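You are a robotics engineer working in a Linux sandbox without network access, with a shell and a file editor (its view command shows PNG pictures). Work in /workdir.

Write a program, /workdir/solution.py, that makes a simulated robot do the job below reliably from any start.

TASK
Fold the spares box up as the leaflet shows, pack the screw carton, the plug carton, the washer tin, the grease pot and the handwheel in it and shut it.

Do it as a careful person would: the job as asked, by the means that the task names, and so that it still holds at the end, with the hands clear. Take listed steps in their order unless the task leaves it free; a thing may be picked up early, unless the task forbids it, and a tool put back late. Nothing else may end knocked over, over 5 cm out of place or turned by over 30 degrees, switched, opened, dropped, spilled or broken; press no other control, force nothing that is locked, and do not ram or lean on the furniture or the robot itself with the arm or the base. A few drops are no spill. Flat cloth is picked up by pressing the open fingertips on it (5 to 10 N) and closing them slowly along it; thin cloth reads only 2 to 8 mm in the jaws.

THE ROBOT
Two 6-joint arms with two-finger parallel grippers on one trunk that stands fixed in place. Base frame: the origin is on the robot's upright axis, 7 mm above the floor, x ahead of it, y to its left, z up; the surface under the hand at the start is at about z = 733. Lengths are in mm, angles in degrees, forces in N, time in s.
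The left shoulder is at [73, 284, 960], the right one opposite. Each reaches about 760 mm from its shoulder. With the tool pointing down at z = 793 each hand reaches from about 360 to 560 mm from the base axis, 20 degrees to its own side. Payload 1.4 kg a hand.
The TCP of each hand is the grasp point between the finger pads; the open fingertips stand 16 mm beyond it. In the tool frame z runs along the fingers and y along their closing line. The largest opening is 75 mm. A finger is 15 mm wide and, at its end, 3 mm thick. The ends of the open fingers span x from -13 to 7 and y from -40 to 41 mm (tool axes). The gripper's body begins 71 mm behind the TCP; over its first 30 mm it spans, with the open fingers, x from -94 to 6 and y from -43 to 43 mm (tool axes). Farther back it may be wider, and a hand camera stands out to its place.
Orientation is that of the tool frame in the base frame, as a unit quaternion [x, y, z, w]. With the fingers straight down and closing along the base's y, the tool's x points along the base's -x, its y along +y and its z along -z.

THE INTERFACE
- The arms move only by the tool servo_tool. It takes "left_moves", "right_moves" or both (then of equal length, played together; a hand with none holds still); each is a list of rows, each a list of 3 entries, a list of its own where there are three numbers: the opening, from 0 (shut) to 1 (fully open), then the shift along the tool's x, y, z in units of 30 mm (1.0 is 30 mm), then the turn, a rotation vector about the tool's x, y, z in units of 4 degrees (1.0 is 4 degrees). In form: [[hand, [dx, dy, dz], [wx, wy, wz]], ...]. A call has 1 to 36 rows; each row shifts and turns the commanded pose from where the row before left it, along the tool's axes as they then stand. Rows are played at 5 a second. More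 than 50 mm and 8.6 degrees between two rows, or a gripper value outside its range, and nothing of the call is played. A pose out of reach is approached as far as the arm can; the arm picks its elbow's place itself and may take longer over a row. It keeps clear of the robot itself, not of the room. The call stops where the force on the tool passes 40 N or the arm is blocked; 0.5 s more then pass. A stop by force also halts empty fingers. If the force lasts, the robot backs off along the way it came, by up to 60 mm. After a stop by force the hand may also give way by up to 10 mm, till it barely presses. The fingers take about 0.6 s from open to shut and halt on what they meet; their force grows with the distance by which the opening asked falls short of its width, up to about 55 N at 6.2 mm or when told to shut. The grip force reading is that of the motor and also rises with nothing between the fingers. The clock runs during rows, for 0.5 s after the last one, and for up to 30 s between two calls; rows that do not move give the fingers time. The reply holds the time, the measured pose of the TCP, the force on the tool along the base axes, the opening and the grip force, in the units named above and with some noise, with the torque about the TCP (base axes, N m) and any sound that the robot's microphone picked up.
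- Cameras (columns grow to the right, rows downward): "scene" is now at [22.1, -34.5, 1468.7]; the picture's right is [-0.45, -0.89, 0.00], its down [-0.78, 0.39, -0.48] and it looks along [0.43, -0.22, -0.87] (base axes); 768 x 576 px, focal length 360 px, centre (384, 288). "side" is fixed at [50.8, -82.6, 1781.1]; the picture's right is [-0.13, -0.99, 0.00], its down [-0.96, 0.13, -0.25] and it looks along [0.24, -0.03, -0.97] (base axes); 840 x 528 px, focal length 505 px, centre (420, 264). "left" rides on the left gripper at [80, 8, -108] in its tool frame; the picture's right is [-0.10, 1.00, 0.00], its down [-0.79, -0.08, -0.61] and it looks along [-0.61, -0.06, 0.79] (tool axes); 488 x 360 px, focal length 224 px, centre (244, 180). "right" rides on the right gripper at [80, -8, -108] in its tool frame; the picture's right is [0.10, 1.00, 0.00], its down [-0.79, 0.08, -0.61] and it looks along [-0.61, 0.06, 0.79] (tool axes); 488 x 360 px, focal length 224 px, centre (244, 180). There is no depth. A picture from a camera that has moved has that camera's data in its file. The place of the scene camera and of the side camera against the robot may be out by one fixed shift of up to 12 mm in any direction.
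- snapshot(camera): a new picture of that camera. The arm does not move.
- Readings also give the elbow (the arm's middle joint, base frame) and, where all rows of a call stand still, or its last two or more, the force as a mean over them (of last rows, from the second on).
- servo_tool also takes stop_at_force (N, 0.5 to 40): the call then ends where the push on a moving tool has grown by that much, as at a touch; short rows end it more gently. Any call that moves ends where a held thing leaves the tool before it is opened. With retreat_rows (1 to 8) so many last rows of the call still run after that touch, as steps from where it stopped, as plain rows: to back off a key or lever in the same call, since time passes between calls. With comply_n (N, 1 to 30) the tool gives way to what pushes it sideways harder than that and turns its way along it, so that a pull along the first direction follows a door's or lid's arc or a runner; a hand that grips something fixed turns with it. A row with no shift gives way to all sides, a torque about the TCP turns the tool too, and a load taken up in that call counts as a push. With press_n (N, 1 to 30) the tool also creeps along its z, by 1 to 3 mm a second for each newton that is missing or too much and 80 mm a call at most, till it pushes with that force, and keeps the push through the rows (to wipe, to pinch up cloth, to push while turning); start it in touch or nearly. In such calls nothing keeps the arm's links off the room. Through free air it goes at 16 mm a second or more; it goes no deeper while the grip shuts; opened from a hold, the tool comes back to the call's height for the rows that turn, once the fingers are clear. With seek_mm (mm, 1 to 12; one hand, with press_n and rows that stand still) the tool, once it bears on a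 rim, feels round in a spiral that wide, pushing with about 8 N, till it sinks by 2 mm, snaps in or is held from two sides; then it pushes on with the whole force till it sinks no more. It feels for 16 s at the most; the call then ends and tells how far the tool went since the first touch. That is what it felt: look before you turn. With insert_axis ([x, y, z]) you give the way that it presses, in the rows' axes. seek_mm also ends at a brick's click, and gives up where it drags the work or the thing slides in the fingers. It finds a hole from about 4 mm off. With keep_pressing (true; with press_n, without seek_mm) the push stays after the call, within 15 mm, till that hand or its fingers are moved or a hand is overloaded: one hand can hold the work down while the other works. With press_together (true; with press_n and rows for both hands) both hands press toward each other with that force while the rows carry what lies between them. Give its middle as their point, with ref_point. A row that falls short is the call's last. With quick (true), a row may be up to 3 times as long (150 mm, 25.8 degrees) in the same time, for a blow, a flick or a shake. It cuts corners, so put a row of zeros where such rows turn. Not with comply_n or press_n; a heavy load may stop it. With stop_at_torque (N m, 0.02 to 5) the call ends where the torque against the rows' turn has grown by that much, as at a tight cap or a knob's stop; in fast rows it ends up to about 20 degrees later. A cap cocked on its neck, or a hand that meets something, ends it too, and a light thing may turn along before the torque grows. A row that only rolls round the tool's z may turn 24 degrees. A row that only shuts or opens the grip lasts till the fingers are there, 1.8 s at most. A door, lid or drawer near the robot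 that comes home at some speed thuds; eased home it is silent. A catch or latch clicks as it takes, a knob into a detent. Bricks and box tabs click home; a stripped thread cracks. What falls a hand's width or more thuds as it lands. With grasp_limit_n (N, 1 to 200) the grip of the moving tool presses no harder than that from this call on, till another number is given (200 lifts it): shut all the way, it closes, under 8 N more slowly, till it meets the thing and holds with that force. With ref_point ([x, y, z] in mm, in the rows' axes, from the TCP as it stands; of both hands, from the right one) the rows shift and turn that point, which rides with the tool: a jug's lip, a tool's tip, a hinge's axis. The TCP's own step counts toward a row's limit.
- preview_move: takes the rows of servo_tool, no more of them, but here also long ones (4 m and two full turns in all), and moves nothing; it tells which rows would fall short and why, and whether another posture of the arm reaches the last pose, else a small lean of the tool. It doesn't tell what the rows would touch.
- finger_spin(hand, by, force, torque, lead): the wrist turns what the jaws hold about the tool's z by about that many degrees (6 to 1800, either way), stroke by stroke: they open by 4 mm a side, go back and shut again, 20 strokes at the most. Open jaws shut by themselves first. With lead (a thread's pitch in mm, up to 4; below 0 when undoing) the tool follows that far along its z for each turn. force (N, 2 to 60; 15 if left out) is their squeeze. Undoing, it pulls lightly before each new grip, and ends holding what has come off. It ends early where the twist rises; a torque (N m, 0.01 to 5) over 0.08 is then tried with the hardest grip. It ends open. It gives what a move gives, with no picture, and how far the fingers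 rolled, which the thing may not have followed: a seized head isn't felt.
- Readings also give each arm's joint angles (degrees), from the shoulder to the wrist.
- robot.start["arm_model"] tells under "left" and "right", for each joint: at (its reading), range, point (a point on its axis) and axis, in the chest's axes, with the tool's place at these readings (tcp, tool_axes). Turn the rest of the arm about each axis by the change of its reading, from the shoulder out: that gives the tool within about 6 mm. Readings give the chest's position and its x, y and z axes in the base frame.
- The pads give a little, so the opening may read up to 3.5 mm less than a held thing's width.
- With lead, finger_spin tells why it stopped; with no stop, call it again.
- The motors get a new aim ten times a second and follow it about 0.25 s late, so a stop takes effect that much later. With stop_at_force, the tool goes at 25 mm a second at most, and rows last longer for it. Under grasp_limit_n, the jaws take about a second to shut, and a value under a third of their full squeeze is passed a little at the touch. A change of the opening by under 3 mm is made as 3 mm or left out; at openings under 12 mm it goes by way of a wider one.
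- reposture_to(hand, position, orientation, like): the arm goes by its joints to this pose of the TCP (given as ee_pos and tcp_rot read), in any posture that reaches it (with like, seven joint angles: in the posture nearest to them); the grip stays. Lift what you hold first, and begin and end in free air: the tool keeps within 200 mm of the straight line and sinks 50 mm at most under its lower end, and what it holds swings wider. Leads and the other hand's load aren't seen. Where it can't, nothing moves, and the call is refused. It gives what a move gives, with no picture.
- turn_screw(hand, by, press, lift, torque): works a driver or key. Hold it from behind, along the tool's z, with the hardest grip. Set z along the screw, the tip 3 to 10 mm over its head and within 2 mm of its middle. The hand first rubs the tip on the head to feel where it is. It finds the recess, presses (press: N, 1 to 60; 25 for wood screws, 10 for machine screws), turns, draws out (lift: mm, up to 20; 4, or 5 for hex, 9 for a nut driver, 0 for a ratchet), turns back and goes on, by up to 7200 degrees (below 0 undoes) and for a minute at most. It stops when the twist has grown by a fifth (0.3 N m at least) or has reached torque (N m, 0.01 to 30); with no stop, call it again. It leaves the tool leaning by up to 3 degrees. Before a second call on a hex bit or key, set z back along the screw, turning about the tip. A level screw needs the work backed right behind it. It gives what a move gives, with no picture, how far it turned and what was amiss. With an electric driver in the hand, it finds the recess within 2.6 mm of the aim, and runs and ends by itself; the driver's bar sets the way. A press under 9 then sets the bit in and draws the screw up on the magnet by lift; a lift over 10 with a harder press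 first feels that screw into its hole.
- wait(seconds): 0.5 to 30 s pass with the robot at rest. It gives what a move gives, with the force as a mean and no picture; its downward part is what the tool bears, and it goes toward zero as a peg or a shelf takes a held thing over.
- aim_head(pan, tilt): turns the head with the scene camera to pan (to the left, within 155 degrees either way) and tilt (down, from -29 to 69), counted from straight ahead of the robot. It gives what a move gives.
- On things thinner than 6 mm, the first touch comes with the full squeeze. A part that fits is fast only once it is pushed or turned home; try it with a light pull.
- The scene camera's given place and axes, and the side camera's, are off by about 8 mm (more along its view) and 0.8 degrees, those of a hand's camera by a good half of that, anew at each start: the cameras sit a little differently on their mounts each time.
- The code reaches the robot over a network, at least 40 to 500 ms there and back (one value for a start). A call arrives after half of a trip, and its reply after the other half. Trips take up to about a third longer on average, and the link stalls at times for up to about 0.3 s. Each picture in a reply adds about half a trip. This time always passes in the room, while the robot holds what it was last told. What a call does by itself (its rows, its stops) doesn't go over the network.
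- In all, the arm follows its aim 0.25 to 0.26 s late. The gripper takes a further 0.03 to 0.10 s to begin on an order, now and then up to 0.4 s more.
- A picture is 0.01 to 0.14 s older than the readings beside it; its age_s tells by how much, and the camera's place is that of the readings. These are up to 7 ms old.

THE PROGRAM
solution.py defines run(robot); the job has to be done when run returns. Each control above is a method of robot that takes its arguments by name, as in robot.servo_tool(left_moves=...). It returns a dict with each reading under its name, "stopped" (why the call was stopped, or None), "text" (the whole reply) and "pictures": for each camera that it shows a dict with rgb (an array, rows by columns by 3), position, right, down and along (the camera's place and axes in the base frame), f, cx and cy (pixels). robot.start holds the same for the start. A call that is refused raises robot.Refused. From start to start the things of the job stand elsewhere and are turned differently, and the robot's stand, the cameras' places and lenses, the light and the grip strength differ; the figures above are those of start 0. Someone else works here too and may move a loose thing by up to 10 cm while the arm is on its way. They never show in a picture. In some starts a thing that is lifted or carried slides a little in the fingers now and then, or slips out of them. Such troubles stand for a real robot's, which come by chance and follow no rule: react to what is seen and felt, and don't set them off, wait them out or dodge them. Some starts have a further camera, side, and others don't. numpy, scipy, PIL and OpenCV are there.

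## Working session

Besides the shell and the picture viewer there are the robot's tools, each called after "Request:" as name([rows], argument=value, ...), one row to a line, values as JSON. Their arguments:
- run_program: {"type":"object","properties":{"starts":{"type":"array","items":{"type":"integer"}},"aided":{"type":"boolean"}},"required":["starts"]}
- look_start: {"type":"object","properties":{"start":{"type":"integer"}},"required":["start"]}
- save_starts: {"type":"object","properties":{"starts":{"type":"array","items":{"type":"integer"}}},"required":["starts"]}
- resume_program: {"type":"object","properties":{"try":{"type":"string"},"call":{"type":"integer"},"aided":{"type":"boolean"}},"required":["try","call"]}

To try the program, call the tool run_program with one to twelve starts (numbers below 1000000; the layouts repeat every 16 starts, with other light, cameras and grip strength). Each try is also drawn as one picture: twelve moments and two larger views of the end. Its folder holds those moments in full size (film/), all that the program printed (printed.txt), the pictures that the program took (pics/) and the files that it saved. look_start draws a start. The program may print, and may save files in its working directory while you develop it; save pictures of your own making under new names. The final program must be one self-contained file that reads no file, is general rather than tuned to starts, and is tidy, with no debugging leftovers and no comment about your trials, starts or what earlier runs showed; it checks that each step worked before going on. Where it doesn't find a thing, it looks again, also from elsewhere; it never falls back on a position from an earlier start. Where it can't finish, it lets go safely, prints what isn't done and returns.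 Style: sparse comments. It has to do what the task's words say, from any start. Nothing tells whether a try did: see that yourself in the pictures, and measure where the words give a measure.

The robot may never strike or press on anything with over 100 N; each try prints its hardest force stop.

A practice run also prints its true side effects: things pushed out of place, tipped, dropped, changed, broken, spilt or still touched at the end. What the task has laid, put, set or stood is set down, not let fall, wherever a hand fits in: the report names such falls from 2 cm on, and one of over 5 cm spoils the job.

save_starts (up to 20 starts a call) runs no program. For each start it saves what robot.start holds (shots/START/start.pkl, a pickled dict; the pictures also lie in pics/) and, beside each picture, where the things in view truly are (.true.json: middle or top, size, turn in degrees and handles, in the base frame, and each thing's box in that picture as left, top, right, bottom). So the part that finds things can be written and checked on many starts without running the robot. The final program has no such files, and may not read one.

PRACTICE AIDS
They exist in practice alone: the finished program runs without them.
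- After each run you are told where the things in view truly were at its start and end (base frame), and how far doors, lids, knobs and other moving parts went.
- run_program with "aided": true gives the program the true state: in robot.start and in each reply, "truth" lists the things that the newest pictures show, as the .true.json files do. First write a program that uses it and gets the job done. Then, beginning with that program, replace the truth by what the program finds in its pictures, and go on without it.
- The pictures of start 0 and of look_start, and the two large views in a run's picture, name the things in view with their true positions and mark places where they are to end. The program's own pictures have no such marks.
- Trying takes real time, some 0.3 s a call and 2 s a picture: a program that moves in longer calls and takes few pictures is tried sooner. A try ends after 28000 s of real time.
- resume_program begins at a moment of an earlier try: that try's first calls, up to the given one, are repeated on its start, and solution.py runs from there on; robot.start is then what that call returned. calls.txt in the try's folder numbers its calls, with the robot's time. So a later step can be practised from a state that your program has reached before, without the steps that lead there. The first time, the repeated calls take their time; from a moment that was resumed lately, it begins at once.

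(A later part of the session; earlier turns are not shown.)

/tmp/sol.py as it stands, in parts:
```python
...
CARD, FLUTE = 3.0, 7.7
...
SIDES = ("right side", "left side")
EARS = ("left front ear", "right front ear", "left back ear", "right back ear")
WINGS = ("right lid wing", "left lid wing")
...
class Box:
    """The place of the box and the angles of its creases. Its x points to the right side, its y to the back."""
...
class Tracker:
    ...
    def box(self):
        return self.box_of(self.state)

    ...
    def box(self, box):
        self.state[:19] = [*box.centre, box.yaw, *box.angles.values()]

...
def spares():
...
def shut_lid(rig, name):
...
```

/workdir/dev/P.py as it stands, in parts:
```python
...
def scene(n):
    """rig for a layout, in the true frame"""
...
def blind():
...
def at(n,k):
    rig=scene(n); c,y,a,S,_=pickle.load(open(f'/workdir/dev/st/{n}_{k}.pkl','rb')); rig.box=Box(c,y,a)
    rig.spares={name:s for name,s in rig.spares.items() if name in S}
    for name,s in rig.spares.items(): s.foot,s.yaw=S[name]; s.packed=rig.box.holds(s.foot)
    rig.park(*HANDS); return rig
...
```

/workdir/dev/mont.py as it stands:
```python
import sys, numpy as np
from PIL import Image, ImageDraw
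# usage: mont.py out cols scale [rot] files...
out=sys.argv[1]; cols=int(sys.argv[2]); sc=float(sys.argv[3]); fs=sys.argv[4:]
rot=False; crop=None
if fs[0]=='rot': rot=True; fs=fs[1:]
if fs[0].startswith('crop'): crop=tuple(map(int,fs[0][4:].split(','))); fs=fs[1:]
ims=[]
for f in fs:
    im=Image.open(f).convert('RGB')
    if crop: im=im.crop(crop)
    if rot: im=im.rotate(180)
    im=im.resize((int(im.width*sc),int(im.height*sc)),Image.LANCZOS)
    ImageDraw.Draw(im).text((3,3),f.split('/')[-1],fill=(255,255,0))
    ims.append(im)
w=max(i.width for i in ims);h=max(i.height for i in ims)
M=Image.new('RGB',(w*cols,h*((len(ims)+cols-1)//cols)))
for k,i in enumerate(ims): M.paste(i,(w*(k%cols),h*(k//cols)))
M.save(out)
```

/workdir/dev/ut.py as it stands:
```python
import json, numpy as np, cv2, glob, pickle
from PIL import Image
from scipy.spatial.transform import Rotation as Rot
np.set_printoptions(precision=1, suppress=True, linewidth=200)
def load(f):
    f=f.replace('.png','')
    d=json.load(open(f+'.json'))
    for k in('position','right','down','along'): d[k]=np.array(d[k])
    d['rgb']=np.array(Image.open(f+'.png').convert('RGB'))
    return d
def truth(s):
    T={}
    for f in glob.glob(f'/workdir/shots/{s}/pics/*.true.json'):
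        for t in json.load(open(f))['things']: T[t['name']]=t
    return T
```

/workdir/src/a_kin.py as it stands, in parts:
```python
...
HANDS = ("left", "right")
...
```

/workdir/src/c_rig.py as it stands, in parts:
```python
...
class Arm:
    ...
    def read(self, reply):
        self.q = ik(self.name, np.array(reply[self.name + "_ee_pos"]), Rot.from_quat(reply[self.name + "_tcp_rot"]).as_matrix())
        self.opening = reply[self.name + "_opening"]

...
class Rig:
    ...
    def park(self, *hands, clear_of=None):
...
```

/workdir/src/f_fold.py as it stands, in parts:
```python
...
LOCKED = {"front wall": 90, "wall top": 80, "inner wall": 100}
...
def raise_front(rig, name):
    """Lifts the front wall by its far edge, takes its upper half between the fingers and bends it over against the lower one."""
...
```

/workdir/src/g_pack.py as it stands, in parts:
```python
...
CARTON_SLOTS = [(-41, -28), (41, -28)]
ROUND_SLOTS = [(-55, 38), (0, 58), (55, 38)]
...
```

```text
truly, parts that move: spares box front wall turns from 90 (shut) to 0 (open) degrees: -0 at the start, -1.6 to 90.6 on the way, 89.5 at the end; spares box right side turns from 90 (shut) to 0 (open) degrees: 0 at the start, 0 to 159.7 on the way, 90.1 at the end; spares box wall top turns from 90 (shut) to 0 (open) degrees: -0 at the start, -0.1 to 98.5 on the way, 79.5 at the end; spares box right front ear turns from 90 (shut) to 0 (open) degrees: -0 at the start, -73.4 to 157.3 on the way, 89.6 at the end; spares box inner wall turns from 90 (shut) to 0 (open) degrees: 0 at the start, 0 to 110.4 on the way, 99.6 at the end; spares box left front ear turns from 90 (shut) to 0 (open) degrees: -0 at the start, -35.2 to 153.7 on the way, 89.6 at the end; spares box back wall turns from 90 (shut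) to 0 (open) degrees: -0 at the start, -0 to 90.5 on the way, 87.6 at the end; spares box left side turns from 90 (shut) to 0 (open) degrees: 0 at the start, 0 to 148.9 on the way, 89.6 at the end
The box is folded, packed and shut.

start 74: the program ran to its end; ended at 2638 s after 1184 calls; force stops 0; side effects: none; picture: runs/156_start74/film.png
truly, at the start (base frame, mm): spares box middle [298.0, 169.0, 738.0], turned 45.0 degrees; screw carton middle [661.0, -117.0, 747.0], turned 13.0 degrees; spares box inside top [297.0, 170.0, 739.0], turned 45.0 degrees; plug carton middle [618.0, 126.0, 747.0], turned -63.0 degrees; washer tin middle [535.0, -16.0, 746.0], turned 118.0 degrees; grease pot middle [585.0, -165.0, 748.0], turned -120.0 degrees; handwheel middle [470.0, -129.0, 748.0], turned 168.0 degrees; spares box front wall middle [381.0, 87.0, 738.0], turned to -0.0 degrees (shut 90.0, open 0.0); spares box wall top middle [400.0, 67.0, 738.0], turned to -0.0 degrees (shut 90.0, open 0.0); spares box left side middle [209.0, 79.0, 738.0], turned to 0.0 degrees (shut 90.0, open 0.0); spares box left front ear middle [293.0, -4.0, 738.0], turned to -0.0 degrees (shut 90.0, open 0.0); spares box inner wall middle [420.0, 48.0, 738.0], turned to 0.0 degrees (shut 90.0, open 0.0); spares box right side middle [386.0, 258.0, 738.0], turned to 0.0 degrees (shut 90.0, open 0.0); spares box right front ear middle [470.0, 176.0, 738.0], turned to -0.0 degrees (shut 90.0, open 0.0); spares box back wall middle [215.0, 250.0, 738.0], turned to -0.0 degrees (shut 90.0, open 0.0); leaflet middle [403.0, 371.0, 884.0], turned -44.0 degrees
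truly, at the end (base frame, mm): spares box middle [502.0, -42.0, 738.0], turned 44.0 degrees; screw carton middle [489.0, -92.0, 750.0], turned 44.0 degrees; spares box inside top [501.0, -41.0, 739.0], turned 44.0 degrees; plug carton middle [551.0, -30.0, 750.0], turned -15.0 degrees; washer tin middle [516.0, 21.0, 749.0], turned 159.0 degrees; grease pot middle [436.0, -54.0, 751.0], turned -16.0 degrees; handwheel middle [465.0, 1.0, 751.0], turned -179.0 degrees; leaflet middle [403.0, 371.0, 884.0], turned -44.0 degrees; spares box left side middle [428.0, -113.0, 763.0], turned to 89.6 degrees (shut 90.0, open 0.0); spares box left lid wing middle [429.0, -106.0, 764.0], turned to 90.1 degrees (shut 90.0, open 0.0); spares box left front ear middle [511.0, -156.0, 763.0], turned to 89.6 degrees (shut 90.0, open 0.0); spares box right back ear middle [494.0, 73.0, 762.0], turned to 89.5 degrees (shut 90.0, open 0.0); spares box back wall middle [438.0, 25.0, 763.0], turned to 87.6 degrees (shut 90.0, open 0.0); spares box lid middle [497.0, -37.0, 784.0], turned to 94.6 degrees (shut 90.0, open 0.0); spares box wall top middle [563.0, -106.0, 788.0], turned to 79.7 degrees (shut 90.0, open 0.0); spares box inner wall middle [560.0, -103.0, 764.0], turned to 99.3 degrees (shut 90.0, open 0.0)
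truly, parts that move: spares box front wall turns from 90 (shut) to 0 (open) degrees: -0 at the start, -5.5 to 90.6 on the way, 89.5 at the end; spares box wall top turns from 90 (shut) to 0 (open) degrees: -0 at the start, -0.2 to 98.6 on the way, 79.7 at the end; spares box left side turns from 90 (shut) to 0 (open) degrees: 0 at the start, 0 to 155.8 on the way, 89.6 at the end; spares box left front ear turns from 90 (shut) to 0 (open) degrees: -0 at the start, -58.7 to 155.7 on the way, 89.6 at the end; spares box inner wall turns from 90 (shut) to 0 (open) degrees: 0 at the start, 0 to 110 on the way, 99.3 at the end; spares box right side turns from 90 (shut) to 0 (open) degrees: 0 at the start, 0 to 147 on the way, 90.3 at the end; spares box right front ear turns from 90 (shut) to 0 (open) degrees: -0 at the start, -28.3 to 154.3 on the way, 89.6 at the end; spares box back wall turns from 90 (shut) to 0 (open) degrees: -0 at the start, -0.5 to 90.5 on the way, 87.6 at the end
The right front ear is not folded yet: the finger slipped off the card
The left back ear is not folded yet: the finger slipped off the card
The box is folded, packed and shut.

start 75: the program ran to its end; ended at 2828 s after 1231 calls; force stops 0; side effects: none; picture: runs/156_start75/film.png
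truly, at the start (base frame, mm): spares box middle [342.0, 38.0, 732.0], turned 48.0 degrees; screw carton middle [701.0, -262.0, 742.0], turned 152.0 degrees; spares box inside top [341.0, 39.0, 734.0], turned 48.0 degrees; plug carton middle [606.0, -92.0, 742.0], turned 147.0 degrees; washer tin middle [629.0, -209.0, 741.0], turned 35.0 degrees; grease pot middle [529.0, -179.0, 743.0], turned -19.0 degrees; handwheel middle [480.0, -241.0, 743.0], turned 17.0 degrees; spares box back wall middle [256.0, 116.0, 732.0], turned to -0.0 degrees (shut 90.0, open 0.0); spares box right side middle [427.0, 131.0, 732.0], turned to 0.0 degrees (shut 90.0, open 0.0); spares box right back ear middle [341.0, 209.0, 732.0], turned to 0.0 degrees (shut 90.0, open 0.0); leaflet middle [485.0, 258.0, 878.0], turned -45.0 degrees; spares box left side middle [258.0, -56.0, 732.0], turned to 0.0 degrees (shut 90.0, open 0.0); spares box left back ear middle [172.0, 22.0, 732.0], turned to 0.0 degrees (shut 90.0, open 0.0); spares box left front ear middle [345.0, -135.0, 732.0], turned to -0.0 degrees (shut 90.0, open 0.0); spares box lid middle [173.0, 190.0, 732.0], turned to 0.0 degrees (shut 90.0, open 0.0); spares box front wall middle [428.0, -40.0, 732.0], turned to -0.0 degrees (shut 90.0, open 0.0)
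truly, at the end (base frame, mm): spares box middle [425.0, -105.0, 732.0], turned 17.0 degrees; screw carton middle [384.0, -149.0, 745.0], turned -163.0 degrees; spares box inside top [424.0, -103.0, 734.0], turned 17.0 degrees; plug carton middle [476.0, -121.0, 745.0], turned 52.0 degrees; washer tin middle [360.0, -86.0, 744.0], turned 81.0 degrees; grease pot middle [462.0, -50.0, 746.0], turned -29.0 degrees; handwheel middle [408.0, -50.0, 746.0], turned 37.0 degrees; spares box left front ear middle [382.0, -211.0, 757.0], turned to 89.6 degrees (shut 90.0, open 0.0); leaflet middle [485.0, 258.0, 878.0], turned -45.0 degrees; spares box left side middle [328.0, -135.0, 757.0], turned to 89.6 degrees (shut 90.0, open 0.0); spares box left lid wing middle [331.0, -129.0, 759.0], turned to 90.8 degrees (shut 90.0, open 0.0); spares box wall top middle [451.0, -189.0, 782.0], turned to 79.6 degrees (shut 90.0, open 0.0); spares box front wall middle [452.0, -192.0, 757.0], turned to 89.5 degrees (shut 90.0, open 0.0); spares box inner wall middle [450.0, -185.0, 758.0], turned to 99.4 degrees (shut 90.0, open 0.0); spares box lid middle [422.0, -98.0, 778.0], turned to 94.6 degrees (shut 90.0, open 0.0); spares box left back ear middle [327.0, -42.0, 757.0], turned to 89.4 degrees (shut 90.0, open 0.0)
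truly, parts that move: spares box back wall turns from 90 (shut) to 0 (open) degrees: -0 at the start, -0.1 to 90.5 on the way, 87.6 at the end; spares box right side turns from 90 (shut) to 0 (open) degrees: 0 at the start, 0 to 151.5 on the way, 90.2 at the end; spares box right back ear turns from 90 (shut) to 0 (open) degrees: 0 at the start, -45.3 to 158.1 on the way, 89.5 at the end; spares box left side turns from 90 (shut) to 0 (open) degrees: 0 at the start, 0 to 150.2 on the way, 89.6 at the end; spares box left back ear turns from 90 (shut) to 0 (open) degrees: 0 at the start, -40.3 to 161.2 on the way, 89.4 at the end; spares box left front ear turns from 90 (shut) to 0 (open) degrees: -0 at the start, -40.3 to 156.8 on the way, 89.6 at the end; spares box lid turns from 90 (shut) to 0 (open) degrees: 0 at the start, -4 to 94.6 on the way, 94.6 at the end; spares box front wall turns from 90 (shut) to 0 (open) degrees: -0 at the start, -7.2 to 90.5 on the way, 89.5 at the end
The right front ear is not folded yet: the finger slipped off the card
The lid flap is not folded yet: the finger slipped off the card
The right lid wing is not folded yet: the finger slipped off the card
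The left lid wing is not folded yet: the finger slipped off the card
The box is folded, packed and shut.

start 76: the program ran to its end; ended at 2465 s after 1102 calls; force stops 0; side effects: none; picture: runs/156_start76/film.png
truly, at the start (base frame, mm): spares box middle [340.0, 34.0, 734.0], turned 44.0 degrees; screw carton middle [490.0, -228.0, 744.0], turned -105.0 degrees; spares box inside top [339.0, 35.0, 736.0], turned 44.0 degrees; plug carton middle [673.0, -34.0, 744.0], turned -43.0 degrees; washer tin middle [559.0, -162.0, 743.0], turned 178.0 degrees; grease pot middle [594.0, -225.0, 745.0], turned -139.0 degrees; handwheel middle [603.0, 69.0, 745.0], turned 52.0 degrees; spares box back wall middle [259.0, 117.0, 734.0], turned to -0.0 degrees (shut 90.0, open 0.0); spares box right back ear middle [349.0, 205.0, 734.0], turned to 0.0 degrees (shut 90.0, open 0.0); spares box right side middle [430.0, 122.0, 734.0], turned to 0.0 degrees (shut 90.0, open 0.0); leaflet middle [459.0, 287.0, 880.0], turned -51.0 degrees; spares box lid middle [181.0, 196.0, 734.0], turned to 0.0 degrees (shut 90.0, open 0.0); spares box left back ear middle [169.0, 29.0, 734.0], turned to 0.0 degrees (shut 90.0, open 0.0); spares box left side middle [250.0, -54.0, 734.0], turned to 0.0 degrees (shut 90.0, open 0.0); spares box right lid wing middle [262.0, 280.0, 734.0], turned to 0.0 degrees (shut 90.0, open 0.0); spares box front wall middle [421.0, -49.0, 734.0], turned to -0.0 degrees (shut 90.0, open 0.0)
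truly, at the end (base frame, mm): spares box middle [456.0, -191.0, 734.0], turned 32.0 degrees; screw carton middle [505.0, -179.0, 747.0], turned -170.0 degrees; spares box inside top [455.0, -189.0, 736.0], turned 32.0 degrees; plug carton middle [433.0, -240.0, 747.0], turned 62.0 degrees; washer tin middle [419.0, -137.0, 746.0], turned -28.0 degrees; grease pot middle [476.0, -114.0, 748.0], turned -101.0 degrees; handwheel middle [393.0, -184.0, 748.0], turned 113.0 degrees; leaflet middle [460.0, 288.0, 880.0], turned -51.0 degrees; spares box left side middle [369.0, -245.0, 759.0], turned to 89.6 degrees (shut 90.0, open 0.0); spares box left lid wing middle [372.0, -238.0, 761.0], turned to 94.4 degrees (shut 90.0, open 0.0); spares box left back ear middle [346.0, -155.0, 759.0], turned to 89.4 degrees (shut 90.0, open 0.0); spares box left front ear middle [441.0, -304.0, 759.0], turned to 89.6 degrees (shut 90.0, open 0.0); spares box lid middle [452.0, -185.0, 780.0], turned to 94.6 degrees (shut 90.0, open 0.0); spares box wall top middle [503.0, -266.0, 784.0], turned to 80.0 degrees (shut 90.0, open 0.0); spares box inner wall middle [501.0, -263.0, 760.0], turned to 99.0 degrees (shut 90.0, open 0.0); spares box lid flap middle [498.0, -259.0, 757.0], turned to 85.2 degrees (shut 90.0, open 0.0)
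truly, parts that move: spares box back wall turns from 90 (shut) to 0 (open) degrees: -0 at the start, -0 to 90.5 on the way, 87.6 at the end; spares box right back ear turns from 90 (shut) to 0 (open) degrees: 0 at the start, -76.9 to 159.7 on the way, 89.4 at the end; spares box right side turns from 90 (shut) to 0 (open) degrees: 0 at the start, 0 to 160.5 on the way, 90 at the end; spares box lid turns from 90 (shut) to 0 (open) degrees: 0 at the start, 0 to 94.6 on the way, 94.6 at the end; spares box left back ear turns from 90 (shut) to 0 (open) degrees: 0 at the start, -62.9 to 158.9 on the way, 89.4 at the end; spares box left side turns from 90 (shut) to 0 (open) degrees: 0 at the start, 0 to 156.2 on the way, 89.6 at the end; spares box right lid wing turns from 90 (shut) to 0 (open) degrees: 0 at the start, 0 to 172 on the way, 95.3 at the end; spares box front wall turns from 90 (shut) to 0 (open) degrees: -0 at the start, -2.4 to 90.6 on the way, 89.5 at the end
The box is folded, packed and shut.

start 77: the program ran to its end; ended at 2504 s after 1096 calls; force stops 1, the hardest at 40 N; side effects: none; picture: runs/156_start77/film.png
truly, at the start (base frame, mm): spares box middle [295.0, 156.0, 740.0], turned 55.0 degrees; screw carton middle [515.0, -45.0, 749.0], turned 13.0 degrees; spares box inside top [294.0, 157.0, 741.0], turned 55.0 degrees; plug carton middle [574.0, -115.0, 749.0], turned -70.0 degrees; washer tin middle [636.0, 107.0, 748.0], turned 145.0 degrees; grease pot middle [684.0, -69.0, 750.0], turned 9.0 degrees; handwheel middle [581.0, 59.0, 750.0], turned -107.0 degrees; leaflet middle [391.0, 367.0, 885.0], turned -39.0 degrees; spares box right side middle [367.0, 259.0, 740.0], turned to 0.0 degrees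 (shut 90.0, open 0.0); spares box right front ear middle [464.0, 192.0, 740.0], turned to -0.0 degrees (shut 90.0, open 0.0); spares box front wall middle [391.0, 89.0, 740.0], turned to -0.0 degrees (shut 90.0, open 0.0); spares box wall top middle [414.0, 74.0, 740.0], turned to -0.0 degrees (shut 90.0, open 0.0); spares box inner wall middle [436.0, 58.0, 740.0], turned to 0.0 degrees (shut 90.0, open 0.0); spares box right back ear middle [272.0, 325.0, 740.0], turned to 0.0 degrees (shut 90.0, open 0.0); spares box back wall middle [200.0, 222.0, 740.0], turned to -0.0 degrees (shut 90.0, open 0.0); spares box left side middle [223.0, 52.0, 740.0], turned to 0.0 degrees (shut 90.0, open 0.0)
truly, at the end (base frame, mm): leaflet middle [393.0, 368.0, 885.0], turned -38.0 degrees; spares box back wall middle [453.0, 73.0, 764.0], turned to 87.6 degrees (shut 90.0, open 0.0); spares box left side middle [453.0, -65.0, 764.0], turned to 89.6 degrees (shut 90.0, open 0.0); spares box left lid wing middle [453.0, -58.0, 766.0], turned to 90.6 degrees (shut 90.0, open 0.0); spares box lid middle [516.0, 15.0, 785.0], turned to 94.6 degrees (shut 90.0, open 0.0)
truly, parts that move: spares box right side turns from 90 (shut) to 0 (open) degrees: 0 at the start, 0 to 150.6 on the way, 89.6 at the end; spares box right front ear turns from 90 (shut) to 0 (open) degrees: -0 at the start, -41.6 to 154.1 on the way, 89.6 at the end; spares box front wall turns from 90 (shut) to 0 (open) degrees: -0 at the start, -0.8 to 90.5 on the way, 89.5 at the end; spares box wall top turns from 90 (shut) to 0 (open) degrees: -0 at the start, -0.2 to 98.4 on the way, 79.8 at the end; spares box inner wall turns from 90 (shut) to 0 (open) degrees: 0 at the start, 0 to 108.7 on the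 way, 99.2 at the end; spares box right back ear turns from 90 (shut) to 0 (open) degrees: 0 at the start, -41.5 to 157.1 on the way, 89.7 at the end; spares box back wall turns from 90 (shut) to 0 (open) degrees: -0 at the start, -0.2 to 90.5 on the way, 87.6 at the end; spares box left side turns from 90 (shut) to 0 (open) degrees: 0 at the start, 0 to 150 on the way, 89.6 at the end
The left side is not folded yet: the finger slipped off the card
The left side is not folded yet: an arm has met something
The box is folded, packed and shut.

start 78: the program ran to its end; ended at 2286 s after 1048 calls; force stops 0; side effects: none; picture: runs/156_start78/film.png
truly, at the start (base frame, mm): spares box middle [344.0, 95.0, 746.0], turned 30.0 degrees; screw carton middle [582.0, -260.0, 755.0], turned -131.0 degrees; spares box inside top [344.0, 96.0, 747.0], turned 30.0 degrees; plug carton middle [658.0, 85.0, 755.0], turned 91.0 degrees; washer tin middle [559.0, -90.0, 754.0], turned 14.0 degrees; grease pot middle [501.0, -149.0, 756.0], turned -111.0 degrees; handwheel middle [724.0, -137.0, 756.0], turned 79.0 degrees; spares box left front ear middle [293.0, -70.0, 746.0], turned to -0.0 degrees (shut 90.0, open 0.0); spares box back wall middle [287.0, 196.0, 746.0], turned to -0.0 degrees (shut 90.0, open 0.0); spares box left side middle [235.0, 32.0, 746.0], turned to 0.0 degrees (shut 90.0, open 0.0); spares box left back ear middle [178.0, 133.0, 746.0], turned to 0.0 degrees (shut 90.0, open 0.0); spares box inner wall middle [429.0, -55.0, 746.0], turned to 0.0 degrees (shut 90.0, open 0.0); spares box right side middle [454.0, 157.0, 746.0], turned to 0.0 degrees (shut 90.0, open 0.0); spares box wall top middle [416.0, -31.0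, 746.0], turned to -0.0 degrees (shut 90.0, open 0.0); spares box right back ear middle [397.0, 257.0, 746.0], turned to 0.0 degrees (shut 90.0, open 0.0); leaflet middle [493.0, 331.0, 891.0], turned -51.0 degrees
truly, at the end (base frame, mm): spares box middle [457.0, -99.0, 746.0], turned 30.0 degrees; screw carton middle [427.0, -147.0, 758.0], turned -149.0 degrees; spares box inside top [457.0, -97.0, 747.0], turned 30.0 degrees; plug carton middle [497.0, -100.0, 758.0], turned 2.0 degrees; washer tin middle [478.0, -40.0, 757.0], turned 44.0 degrees; grease pot middle [425.0, -52.0, 759.0], turned -81.0 degrees; handwheel middle [387.0, -88.0, 759.0], turned 77.0 degrees; leaflet middle [497.0, 334.0, 891.0], turned -50.0 degrees; spares box left side middle [369.0, -149.0, 770.0], turned to 90.0 degrees (shut 90.0, open 0.0); spares box left lid wing middle [372.0, -142.0, 772.0], turned to 93.8 degrees (shut 90.0, open 0.0); spares box left front ear middle [438.0, -211.0, 770.0], turned to 89.6 degrees (shut 90.0, open 0.0); spares box wall top middle [501.0, -176.0, 795.0], turned to 79.6 degrees (shut 90.0, open 0.0); spares box left back ear middle [349.0, -58.0, 770.0], turned to 89.4 degrees (shut 90.0, open 0.0); spares box inner wall middle [499.0, -172.0, 772.0], turned to 99.4 degrees (shut 90.0, open 0.0); spares box front wall middle [503.0, -179.0, 770.0], turned to 89.5 degrees (shut 90.0, open 0.0); spares box lid flap middle [497.0, -168.0, 768.0], turned to 85.2 degrees (shut 90.0, open 0.0)
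truly, parts that move: spares box left front ear turns from 90 (shut) to 0 (open) degrees: -0 at the start, -38 to 158 on the way, 89.6 at the end; spares box back wall turns from 90 (shut) to 0 (open) degrees: -0 at the start, -0.1 to 90.5 on the way, 87.6 at the end; spares box left side turns from 90 (shut) to 0 (open) degrees: 0 at the start, 0 to 150.3 on the way, 90 at the end; spares box left back ear turns from 90 (shut) to 0 (open) degrees: 0 at the start, -20.4 to 158.6 on the way, 89.4 at the end; spares box inner wall turns from 90 (shut) to 0 (open) degrees: 0 at the start, 0 to 107.6 on the way, 99.4 at the end; spares box right side turns from 90 (shut) to 0 (open) degrees: 0 at the start, 0 to 159.1 on the way, 90.1 at the end; spares box wall top turns from 90 (shut) to 0 (open) degrees: -0 at the start, -0.1 to 98.4 on the way, 79.6 at the end; spares box right back ear turns from 90 (shut) to 0 (open) degrees: 0 at the start, -70.8 to 159.9 on the way, 89.4 at the end
The box is folded, packed and shut.

start 79: the program ran to its end; ended at 2427 s after 1141 calls; force stops 0; side effects: none; picture: runs/156_start79/film.png
truly, at the start (base frame, mm): spares box middle [304.0, 93.0, 749.0], turned 39.0 degrees; screw carton middle [739.0, -176.0, 758.0], turned -156.0 degrees; spares box inside top [303.0, 94.0, 750.0], turned 39.0 degrees; plug carton middle [561.0, 37.0, 758.0], turned -11.0 degrees; washer tin middle [501.0, -118.0, 757.0], turned 3.0 degrees; grease pot middle [644.0, -110.0, 759.0], turned 25.0 degrees; handwheel middle [655.0, 70.0, 759.0], turned 119.0 degrees; spares box left front ear middle [281.0, -78.0, 749.0], turned to -0.0 degrees (shut 90.0, open 0.0); spares box inner wall middle [412.0,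 -40.0, 749.0], turned to 0.0 degrees (shut 90.0, open 0.0); spares box wall top middle [395.0, -19.0, 749.0], turned to -0.0 degrees (shut 90.0, open 0.0); spares box front wall middle [377.0, 3.0, 749.0], turned to -0.0 degrees (shut 90.0, open 0.0); spares box back wall middle [230.0, 183.0, 749.0], turned to -0.0 degrees (shut 90.0, open 0.0); spares box left side middle [206.0, 13.0, 749.0], turned to 0.0 degrees (shut 90.0, open 0.0); spares box left back ear middle [133.0, 102.0, 749.0], turned to 0.0 degrees (shut 90.0, open 0.0); spares box right side middle [401.0, 173.0, 749.0], turned to 0.0 degrees (shut 90.0, open 0.0); spares box right back ear middle [328.0, 262.0, 749.0], turned to 0.0 degrees (shut 90.0, open 0.0)
truly, at the end (base frame, mm): spares box middle [442.0, -62.0, 749.0], turned 37.0 degrees; screw carton middle [425.0, -111.0, 761.0], turned -172.0 degrees; spares box inside top [441.0, -60.0, 750.0], turned 37.0 degrees; plug carton middle [489.0, -61.0, 761.0], turned 8.0 degrees; washer tin middle [402.0, -16.0, 760.0], turned 126.0 degrees; grease pot middle [457.0, 3.0, 762.0], turned 62.0 degrees; handwheel middle [374.0, -62.0, 762.0], turned -177.0 degrees; leaflet middle [482.0, 307.0, 895.0], turned -44.0 degrees; spares box left side middle [361.0, -123.0, 773.0], turned to 89.6 degrees (shut 90.0, open 0.0); spares box left lid wing middle [362.0, -116.0, 775.0], turned to 92.5 degrees (shut 90.0, open 0.0); spares box left front ear middle [438.0, -176.0, 774.0], turned to 89.6 degrees (shut 90.0, open 0.0); spares box wall top middle [495.0, -132.0, 798.0], turned to 79.5 degrees (shut 90.0, open 0.0); spares box inner wall middle [493.0, -129.0, 775.0], turned to 99.5 degrees (shut 90.0, open 0.0); spares box front wall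 middle [497.0, -135.0, 773.0], turned to 89.5 degrees (shut 90.0, open 0.0); spares box lid flap middle [490.0, -126.0, 771.0], turned to 85.1 degrees (shut 90.0, open 0.0); spares box lid middle [438.0, -56.0, 794.0], turned to 94.6 degrees (shut 90.0, open 0.0)
truly, parts that move: spares box left front ear turns from 90 (shut) to 0 (open) degrees: -0 at the start, -60.5 to 157 on the way, 89.6 at the end; spares box inner wall turns from 90 (shut) to 0 (open) degrees: 0 at the start, 0 to 110.1 on the way, 99.5 at the end; spares box wall top turns from 90 (shut) to 0 (open) degrees: -0 at the start, -0.2 to 98.5 on the way, 79.5 at the end; spares box front wall turns from 90 (shut) to 0 (open) degrees: -0 at the start, -5.9 to 90.6 on the way, 89.5 at the end; spares box back wall turns from 90 (shut) to 0 (open) degrees: -0 at the start, -0.2 to 90.5 on the way, 87.6 at the end; spares box left side turns from 90 (shut) to 0 (open) degrees: 0 at the start, 0 to 156.9 on the way, 89.6 at the end; spares box left back ear turns from 90 (shut) to 0 (open) degrees: 0 at the start, -65.4 to 158.1 on the way, 89.6 at the end; spares box right side turns from 90 (shut) to 0 (open) degrees: 0 at the start, 0 to 147 on the way, 89.9 at the end
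The left lid wing is not folded yet: the finger slipped off the card
The box is folded, packed and shut.

start 66: the program ran to its end; ended at 2488 s after 1181 calls; force stops 0; side effects: none; picture: runs/156_start66/film.png
truly, at the start (base frame, mm): spares box middle [375.0, 175.0, 735.0], turned 39.0 degrees; screw carton middle [400.0, -128.0, 745.0], turned -59.0 degrees; spares box inside top [374.0, 177.0, 737.0], turned 39.0 degrees; plug carton middle [415.0, -243.0, 745.0], turned -9.0 degrees; washer tin middle [536.0, -205.0, 744.0], turned -29.0 degrees; grease pot middle [314.0, -75.0, 746.0], turned 80.0 degrees; handwheel middle [556.0, -113.0, 746.0], turned 84.0 degrees; spares box left side middle [278.0, 95.0, 735.0], turned to 0.0 degrees (shut 90.0, open 0.0); spares box left front ear middle [352.0, 4.0, 735.0], turned to -0.0 degrees (shut 90.0, open 0.0); spares box left back ear middle [204.0, 185.0, 735.0], turned to 0.0 degrees (shut 90.0, open 0.0); spares box front wall middle [449.0, 85.0, 735.0], turned to -0.0 degrees (shut 90.0, open 0.0); spares box back wall middle [302.0, 265.0, 735.0], turned to -0.0 degrees (shut 90.0, open 0.0); spares box wall top middle [467.0, 64.0, 735.0], turned to -0.0 degrees (shut 90.0, open 0.0); spares box inner wall middle [484.0, 42.0, 735.0], turned to -0.0 degrees (shut 90.0, open 0.0); spares box right side middle [473.0, 255.0, 735.0], turned to 0.0 degrees (shut 90.0, open 0.0); spares box right front ear middle [547.0, 164.0, 735.0], turned to -0.0 degrees (shut 90.0, open 0.0)
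truly, at the end (base frame, mm): spares box middle [491.0, -144.0, 735.0], turned 9.0 degrees; screw carton middle [454.0, -183.0, 748.0], turned 39.0 degrees; spares box inside top [491.0, -142.0, 737.0], turned 9.0 degrees; plug carton middle [539.0, -171.0, 748.0], turned -18.0 degrees; washer tin middle [543.0, -93.0, 747.0], turned -17.0 degrees; grease pot middle [481.0, -86.0, 749.0], turned 89.0 degrees; handwheel middle [429.0, -114.0, 749.0], turned -176.0 degrees; spares box left side middle [392.0, -160.0, 760.0], turned to 91.4 degrees (shut 90.0, open 0.0); spares box left lid wing middle [396.0, -155.0, 762.0], turned to 92.0 degrees (shut 90.0, open 0.0); spares box wall top middle [505.0, -231.0, 785.0], turned to 80.0 degrees (shut 90.0, open 0.0); spares box front wall middle [506.0, -234.0, 760.0], turned to 89.5 degrees (shut 90.0, open 0.0); spares box inner wall middle [505.0, -227.0, 761.0], turned to 99.1 degrees (shut 90.0, open 0.0); spares box lid flap middle [504.0, -223.0, 758.0], turned to 85.1 degrees (shut 90.0, open 0.0); spares box lid middle [490.0, -137.0, 781.0], turned to 94.6 degrees (shut 90.0, open 0.0); spares box left back ear middle [405.0, -68.0, 759.0], turned to 89.5 degrees (shut 90.0, open 0.0); spares box right front ear middle [577.0, -220.0, 760.0], turned to 89.6 degrees (shut 90.0, open 0.0)
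truly, parts that move: spares box left side turns from 90 (shut) to 0 (open) degrees: 0 at the start, 0 to 160.4 on the way, 91.4 at the end; spares box left front ear turns from 90 (shut) to 0 (open) degrees: -0 at the start, -76.1 to 157.9 on the way, 89.6 at the end; spares box left back ear turns from 90 (shut) to 0 (open) degrees: 0 at the start, -76.1 to 161.6 on the way, 89.5 at the end; spares box front wall turns from 90 (shut) to 0 (open) degrees: -0 at the start, -5 to 90.6 on the way, 89.5 at the end; spares box back wall turns from 90 (shut) to 0 (open) degrees: -0 at the start, -0.6 to 90.5 on the way, 87.6 at the end; spares box wall top turns from 90 (shut) to 0 (open) degrees: -0 at the start, -0.2 to 98.4 on the way, 80 at the end; spares box inner wall turns from 90 (shut) to 0 (open) degrees: -0 at the start, -0 to 109.1 on the way, 99.1 at the end; spares box right side turns from 90 (shut) to 0 (open) degrees: 0 at the start, 0 to 144.8 on the way, 90.1 at the end
The right side is not folded yet: an arm fell short
The left lid wing is not folded yet: the finger slipped off the card
The left lid wing is not folded yet: the finger slipped off the card
The box is folded, packed and shut.

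start 67: the program ran to its end; ended at 2411 s after 1060 calls; force stops 0; side effects: none; picture: runs/156_start67/film.png
truly, at the start (base frame, mm): spares box middle [340.0, 200.0, 733.0], turned 67.0 degrees; screw carton middle [456.0, -81.0, 742.0], turned 53.0 degrees; spares box inside top [338.0, 200.0, 734.0], turned 67.0 degrees; plug carton middle [572.0, -178.0, 742.0], turned 119.0 degrees; washer tin middle [692.0, -66.0, 741.0], turned -22.0 degrees; grease pot middle [578.0, -76.0, 743.0], turned 117.0 degrees; handwheel middle [598.0, 23.0, 743.0], turned 178.0 degrees; spares box front wall middle [446.0, 154.0, 733.0], turned to -0.0 degrees (shut 90.0, open 0.0); spares box back wall middle [233.0, 246.0, 733.0], turned to -0.0 degrees (shut 90.0, open 0.0); spares box left side middle [290.0, 84.0, 733.0], turned to 0.0 degrees (shut 90.0, open 0.0); spares box right side middle [390.0, 316.0, 733.0], turned to 0.0 degrees (shut 90.0, open 0.0); spares box wall top middle [472.0, 143.0, 733.0], turned to -0.0 degrees (shut 90.0, open 0.0); spares box inner wall middle [497.0, 132.0, 733.0], turned to -0.0 degrees (shut 90.0, open 0.0); spares box left front ear middle [397.0, 38.0, 733.0], turned to -0.0 degrees (shut 90.0, open 0.0); spares box left back ear middle [183.0, 130.0, 733.0], turned to 0.0 degrees (shut 90.0, open 0.0); spares box right front ear middle [497.0, 269.0, 733.0], turned to -0.0 degrees (shut 90.0, open 0.0)
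truly, at the end (base frame, mm): spares box middle [484.0, 107.0, 733.0], turned 131.0 degrees; screw carton middle [479.0, 152.0, 745.0], turned 100.0 degrees; spares box inside top [483.0, 106.0, 734.0], turned 131.0 degrees; plug carton middle [531.0, 86.0, 745.0], turned -51.0 degrees; washer tin middle [491.0, 30.0, 744.0], turned 76.0 degrees; grease pot middle [422.0, 125.0, 746.0], turned -113.0 degrees; handwheel middle [444.0, 70.0, 746.0], turned -176.0 degrees; leaflet middle [484.0, 420.0, 879.0], turned -51.0 degrees; spares box right side middle [417.0, 183.0, 758.0], turned to 89.5 degrees (shut 90.0, open 0.0); spares box right lid wing middle [419.0, 177.0, 759.0], turned to 94.8 degrees (shut 90.0, open 0.0); spares box right back ear middle [369.0, 104.0, 758.0], turned to 89.9 degrees (shut 90.0, open 0.0); spares box right front ear middle [503.0, 220.0, 758.0], turned to 89.6 degrees (shut 90.0, open 0.0); spares box lid middle [480.0, 103.0, 779.0], turned to 92.7 degrees (shut 90.0, open 0.0); spares box back wall middle [415.0, 46.0, 758.0], turned to 89.5 degrees (shut 90.0, open 0.0); spares box wall top middle [551.0, 166.0, 783.0], turned to 79.6 degrees (shut 90.0, open 0.0); spares box inner wall middle [548.0, 163.0, 759.0], turned to 99.5 degrees (shut 90.0, open 0.0)
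truly, parts that move: spares box front wall turns from 90 (shut) to 0 (open) degrees: -0 at the start, -0.4 to 90.5 on the way, 89.5 at the end; spares box back wall turns from 90 (shut) to 0 (open) degrees: -0 at the start, -0.6 to 90.5 on the way, 89.5 at the end; spares box left side turns from 90 (shut) to 0 (open) degrees: 0 at the start, 0 to 151.9 on the way, 89.5 at the end; spares box right side turns from 90 (shut) to 0 (open) degrees: 0 at the start, 0 to 147.3 on the way, 89.5 at the end; spares box wall top turns from 90 (shut) to 0 (open) degrees: -0 at the start, -0.2 to 98.4 on the way, 79.6 at the end; spares box inner wall turns from 90 (shut) to 0 (open) degrees: -0 at the start, -0 to 109.7 on the way, 99.5 at the end; spares box left front ear turns from 90 (shut) to 0 (open) degrees: -0 at the start, -46.4 to 154.2 on the way, 89.6 at the end; spares box left back ear turns from 90 (shut) to 0 (open) degrees: 0 at the start, -46.4 to 158.4 on the way, 89.6 at the end
The box is folded, packed and shut.

start 73: the program ran to its end; ended at 1306 s after 583 calls; force stops 0; side effects: none; picture: runs/156_start73/film.png
truly, at the start (base frame, mm): spares box middle [314.0, 112.0, 733.0], turned 56.0 degrees; screw carton middle [476.0, -77.0, 742.0], turned -45.0 degrees; spares box inside top [313.0, 113.0, 734.0], turned 56.0 degrees; plug carton middle [588.0, 38.0, 742.0], turned 115.0 degrees; washer tin middle [436.0, -188.0, 741.0], turned -20.0 degrees; grease pot middle [583.0, -168.0, 743.0], turned 114.0 degrees; handwheel middle [724.0, -55.0, 743.0], turned -165.0 degrees; leaflet middle [423.0, 349.0, 879.0], turned -44.0 degrees; spares box right side middle [385.0, 216.0, 733.0], turned to 0.0 degrees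 (shut 90.0, open 0.0); spares box right front ear middle [482.0, 150.0, 733.0], turned to -0.0 degrees (shut 90.0, open 0.0); spares box left front ear middle [340.0, -58.0, 733.0], turned to -0.0 degrees (shut 90.0, open 0.0); spares box right back ear middle [290.0, 281.0, 733.0], turned to 0.0 degrees (shut 90.0, open 0.0); spares box front wall middle [410.0, 46.0, 733.0], turned to -0.0 degrees (shut 90.0, open 0.0); spares box back wall middle [218.0, 178.0, 733.0], turned to -0.0 degrees (shut 90.0, open 0.0); spares box wall top middle [433.0, 30.0, 733.0], turned to -0.0 degrees (shut 90.0, open 0.0); spares box inner wall middle [455.0, 15.0, 733.0], turned to 0.0 degrees (shut 90.0, open 0.0)
truly, at the end (base frame, mm): spares box middle [487.0, -3.0, 733.0], turned 94.0 degrees; screw carton middle [536.0, -271.0, 742.0], turned 63.0 degrees; spares box inside top [485.0, -3.0, 734.0], turned 94.0 degrees; plug carton middle [648.0, -186.0, 742.0], turned 63.0 degrees; washer tin middle [436.0, -188.0, 741.0], turned -20.0 degrees; grease pot middle [583.0, -168.0, 743.0], turned 114.0 degrees; handwheel middle [724.0, -55.0, 743.0], turned -165.0 degrees; leaflet middle [423.0, 349.0, 879.0], turned -44.0 degrees; spares box left lid wing middle [265.0, -135.0, 733.0], turned to 0.0 degrees (shut 90.0, open 0.0); spares box right lid wing middle [249.0, 97.0, 733.0], turned to 0.2 degrees (shut 90.0, open 0.0); spares box left back ear middle [404.0, -82.0, 756.0], turned to 90.9 degrees (shut 90.0, open 0.0); spares box right back ear middle [393.0, 65.0, 757.0], turned to 89.5 degrees (shut 90.0, open 0.0); spares box lid middle [260.0, -19.0, 733.0], turned to 0.0 degrees (shut 90.0, open 0.0); spares box right side middle [480.0, 98.0, 757.0], turned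 to 89.7 degrees (shut 90.0, open 0.0); spares box lid flap middle [154.0, -26.0, 733.0], turned to -0.0 degrees (shut 90.0, open 0.0); spares box left side middle [494.0, -104.0, 757.0], turned to 91.9 degrees (shut 90.0, open 0.0)
truly, parts that move: spares box right side turns from 90 (shut) to 0 (open) degrees: 0 at the start, 0 to 152.1 on the way, 89.7 at the end; spares box right front ear turns from 90 (shut) to 0 (open) degrees: -0 at the start, -47 to 154.9 on the way, 88.8 at the end; spares box left front ear turns from 90 (shut) to 0 (open) degrees: -0 at the start, -77.2 to 156.4 on the way, 89 at the end; spares box right back ear turns from 90 (shut) to 0 (open) degrees: 0 at the start, -47 to 150.1 on the way, 89.5 at the end; spares box front wall turns from 90 (shut) to 0 (open) degrees: -0 at the start, -0.6 to 0.1 on the way, 0 at the end; spares box back wall turns from 90 (shut) to 0 (open) degrees: -0 at the start, -0 to 0.4 on the way, -0 at the end; spares box wall top turns from 90 (shut) to 0 (open) degrees: -0 at the start, -0.1 to 0.2 on the way, -0 at the end; spares box inner wall turns from 90 (shut) to 0 (open) degrees: 0 at the start, 0 to 0.5 on the way, 0.5 at the end
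The right side is not folded yet: an arm fell short
The right side is not folded yet: an arm fell short
The inner wall is not folded yet: the hands cannot get at the box
The inner wall is not folded yet: the hands cannot get at the box
The inner wall is not folded yet: the hands cannot get at the box
The inner wall is not folded yet: the hands cannot get at the box
The inner wall is not folded yet: the hands cannot get at the box
The inner wall is not folded yet: the hands cannot get at the box
The inner wall is not folded yet: the hands cannot get at the box
Stopped: the inner wall could not be folded. Still to do: raise the front wall; lock the front wall; check the back ears; pack the spares; fold the lid flap; fold the right lid wing; fold the left lid wing; crease the lid; raise the back wall; shut the lid
```

```bash
cd /workdir/dev; cp /workdir/solution.py /workdir/src/old/r156/solution.py; python3 mont.py /workdir/v/a.png 3 0.7 $(ls ../runs/156_start69/pics/*scene.png | sort -V | tail -42 | awk 'NR%6==1' | head -7) $(ls ../runs/156_start73/pics/*scene.png | sort -V | tail -40 | awk 'NR%39==1'); cat dry.py
```

```text
import P,sys
P.blind()
a,b=int(P.os.environ.get("FROM",0)),int(P.os.environ.get("TO",15))
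for n in map(int,sys.argv[1:]):
    rig=P.at(n,a) if a else P.scene(n); print(f'== {n}',end='')
    try:
        for k in range(a,b): P.keep(rig,n,k); _,f,*args=P.JOB[k+1]; f(rig,*args)
        P.keep(rig,n,b)
    except P.Failed as e: print('ERR',e)
```

View /workdir/v/a.png

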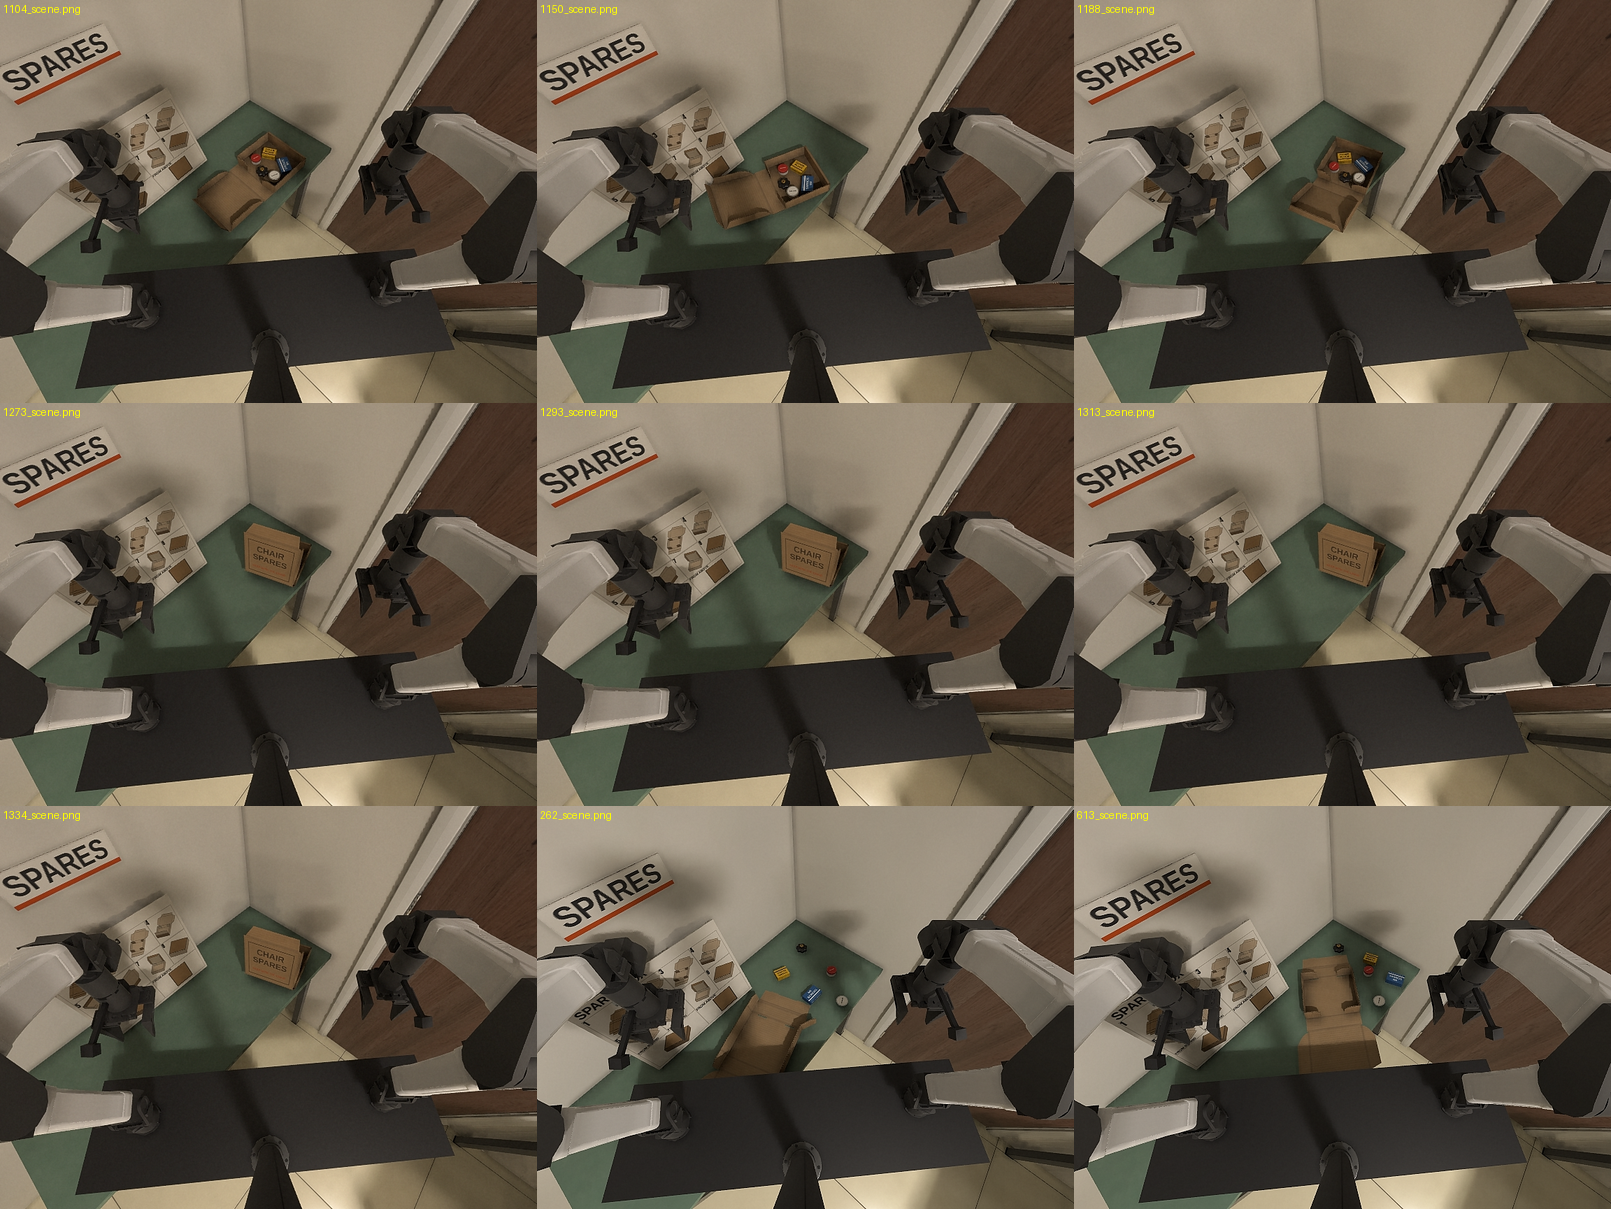

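```bash
cd /workdir/dev; cat > st2.py <<'E'
exec(open('P.py').read())
blind()
def s69():
    rig=scene(5); z=rig.box.centre[2]
    rig.box=Box([612,-99,z],62,{**rig.box.angles,**dict.fromkeys([*SIDES,*EARS,*WINGS],90),**LOCKED,'back wall':50,'lid':49,'lid flap':67})
    for (k,sp),sl in zip(rig.spares.items(),CARTON_SLOTS+ROUND_SLOTS): sp.foot,sp.yaw,sp.packed=rig.box.at(*sl,CARD),rig.box.yaw,True
    rig.park(*HANDS); return rig
def s73():
    rig=scene(9); z=rig.box.centre[2]
    rig.box=Box([487,-3,z],94,{**rig.box.angles,**dict.fromkeys([*SIDES,*EARS],90)})
    for k,(x,y,a) in {'screw carton':(536,-271,63),'plug carton':(648,-186,63)}.items(): rig.spares[k].foot,rig.spares[k].yaw=np.array([x,y,z],float),a
    rig.park(*HANDS); return rig
E
cat > /tmp/t1.py <<'E'
exec(open('st2.py').read())
rig=s69()
try: shut_lid(rig,'')
except Failed as e: print(e)
E
cat > /tmp/t2.py <<'E'
exec(open('st2.py').read())
rig=s73()
try: raise_front(rig,'wall top')
except Failed as e: print(e)
E
(time python3 /tmp/t1.py) > /tmp/o1 2>&1 & (time python3 /tmp/t2.py) > /tmp/o2 2>&1; wait; cat /tmp/o1 /tmp/o2 | grep -v -e user -e sys -e '^$'; cd ../runs; awk 'NR>1{d=$2-p; if(d>15) printf "%s:%d ", $1, d} {p=$2}' 156_start73/calls.txt; cd ../dev; python3 mont.py /workdir/v/a.png 4 0.55 $(ls ../runs/156_start73/pics/*scene.png | sort -V | tail -36 | awk 'NR%3==1')
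```

```text
Traceback (most recent call last):
  File "/tmp/t1.py", line 1, in <module>
    exec(open('st2.py').read())
    ~~~~^^^^^^^^^^^^^^^^^^^^^^^
  File "<string>", line 1, in <module>
  File "<string>", line 4, in <module>
ModuleNotFoundError: No module named 'ut'
real	0m0.737s
Traceback (most recent call last):
  File "/tmp/t2.py", line 1, in <module>
    exec(open('st2.py').read())
    ~~~~^^^^^^^^^^^^^^^^^^^^^^^
  File "<string>", line 1, in <module>
  File "<string>", line 4, in <module>
ModuleNotFoundError: No module named 'ut'
real	0m0.725s
374:29 
```

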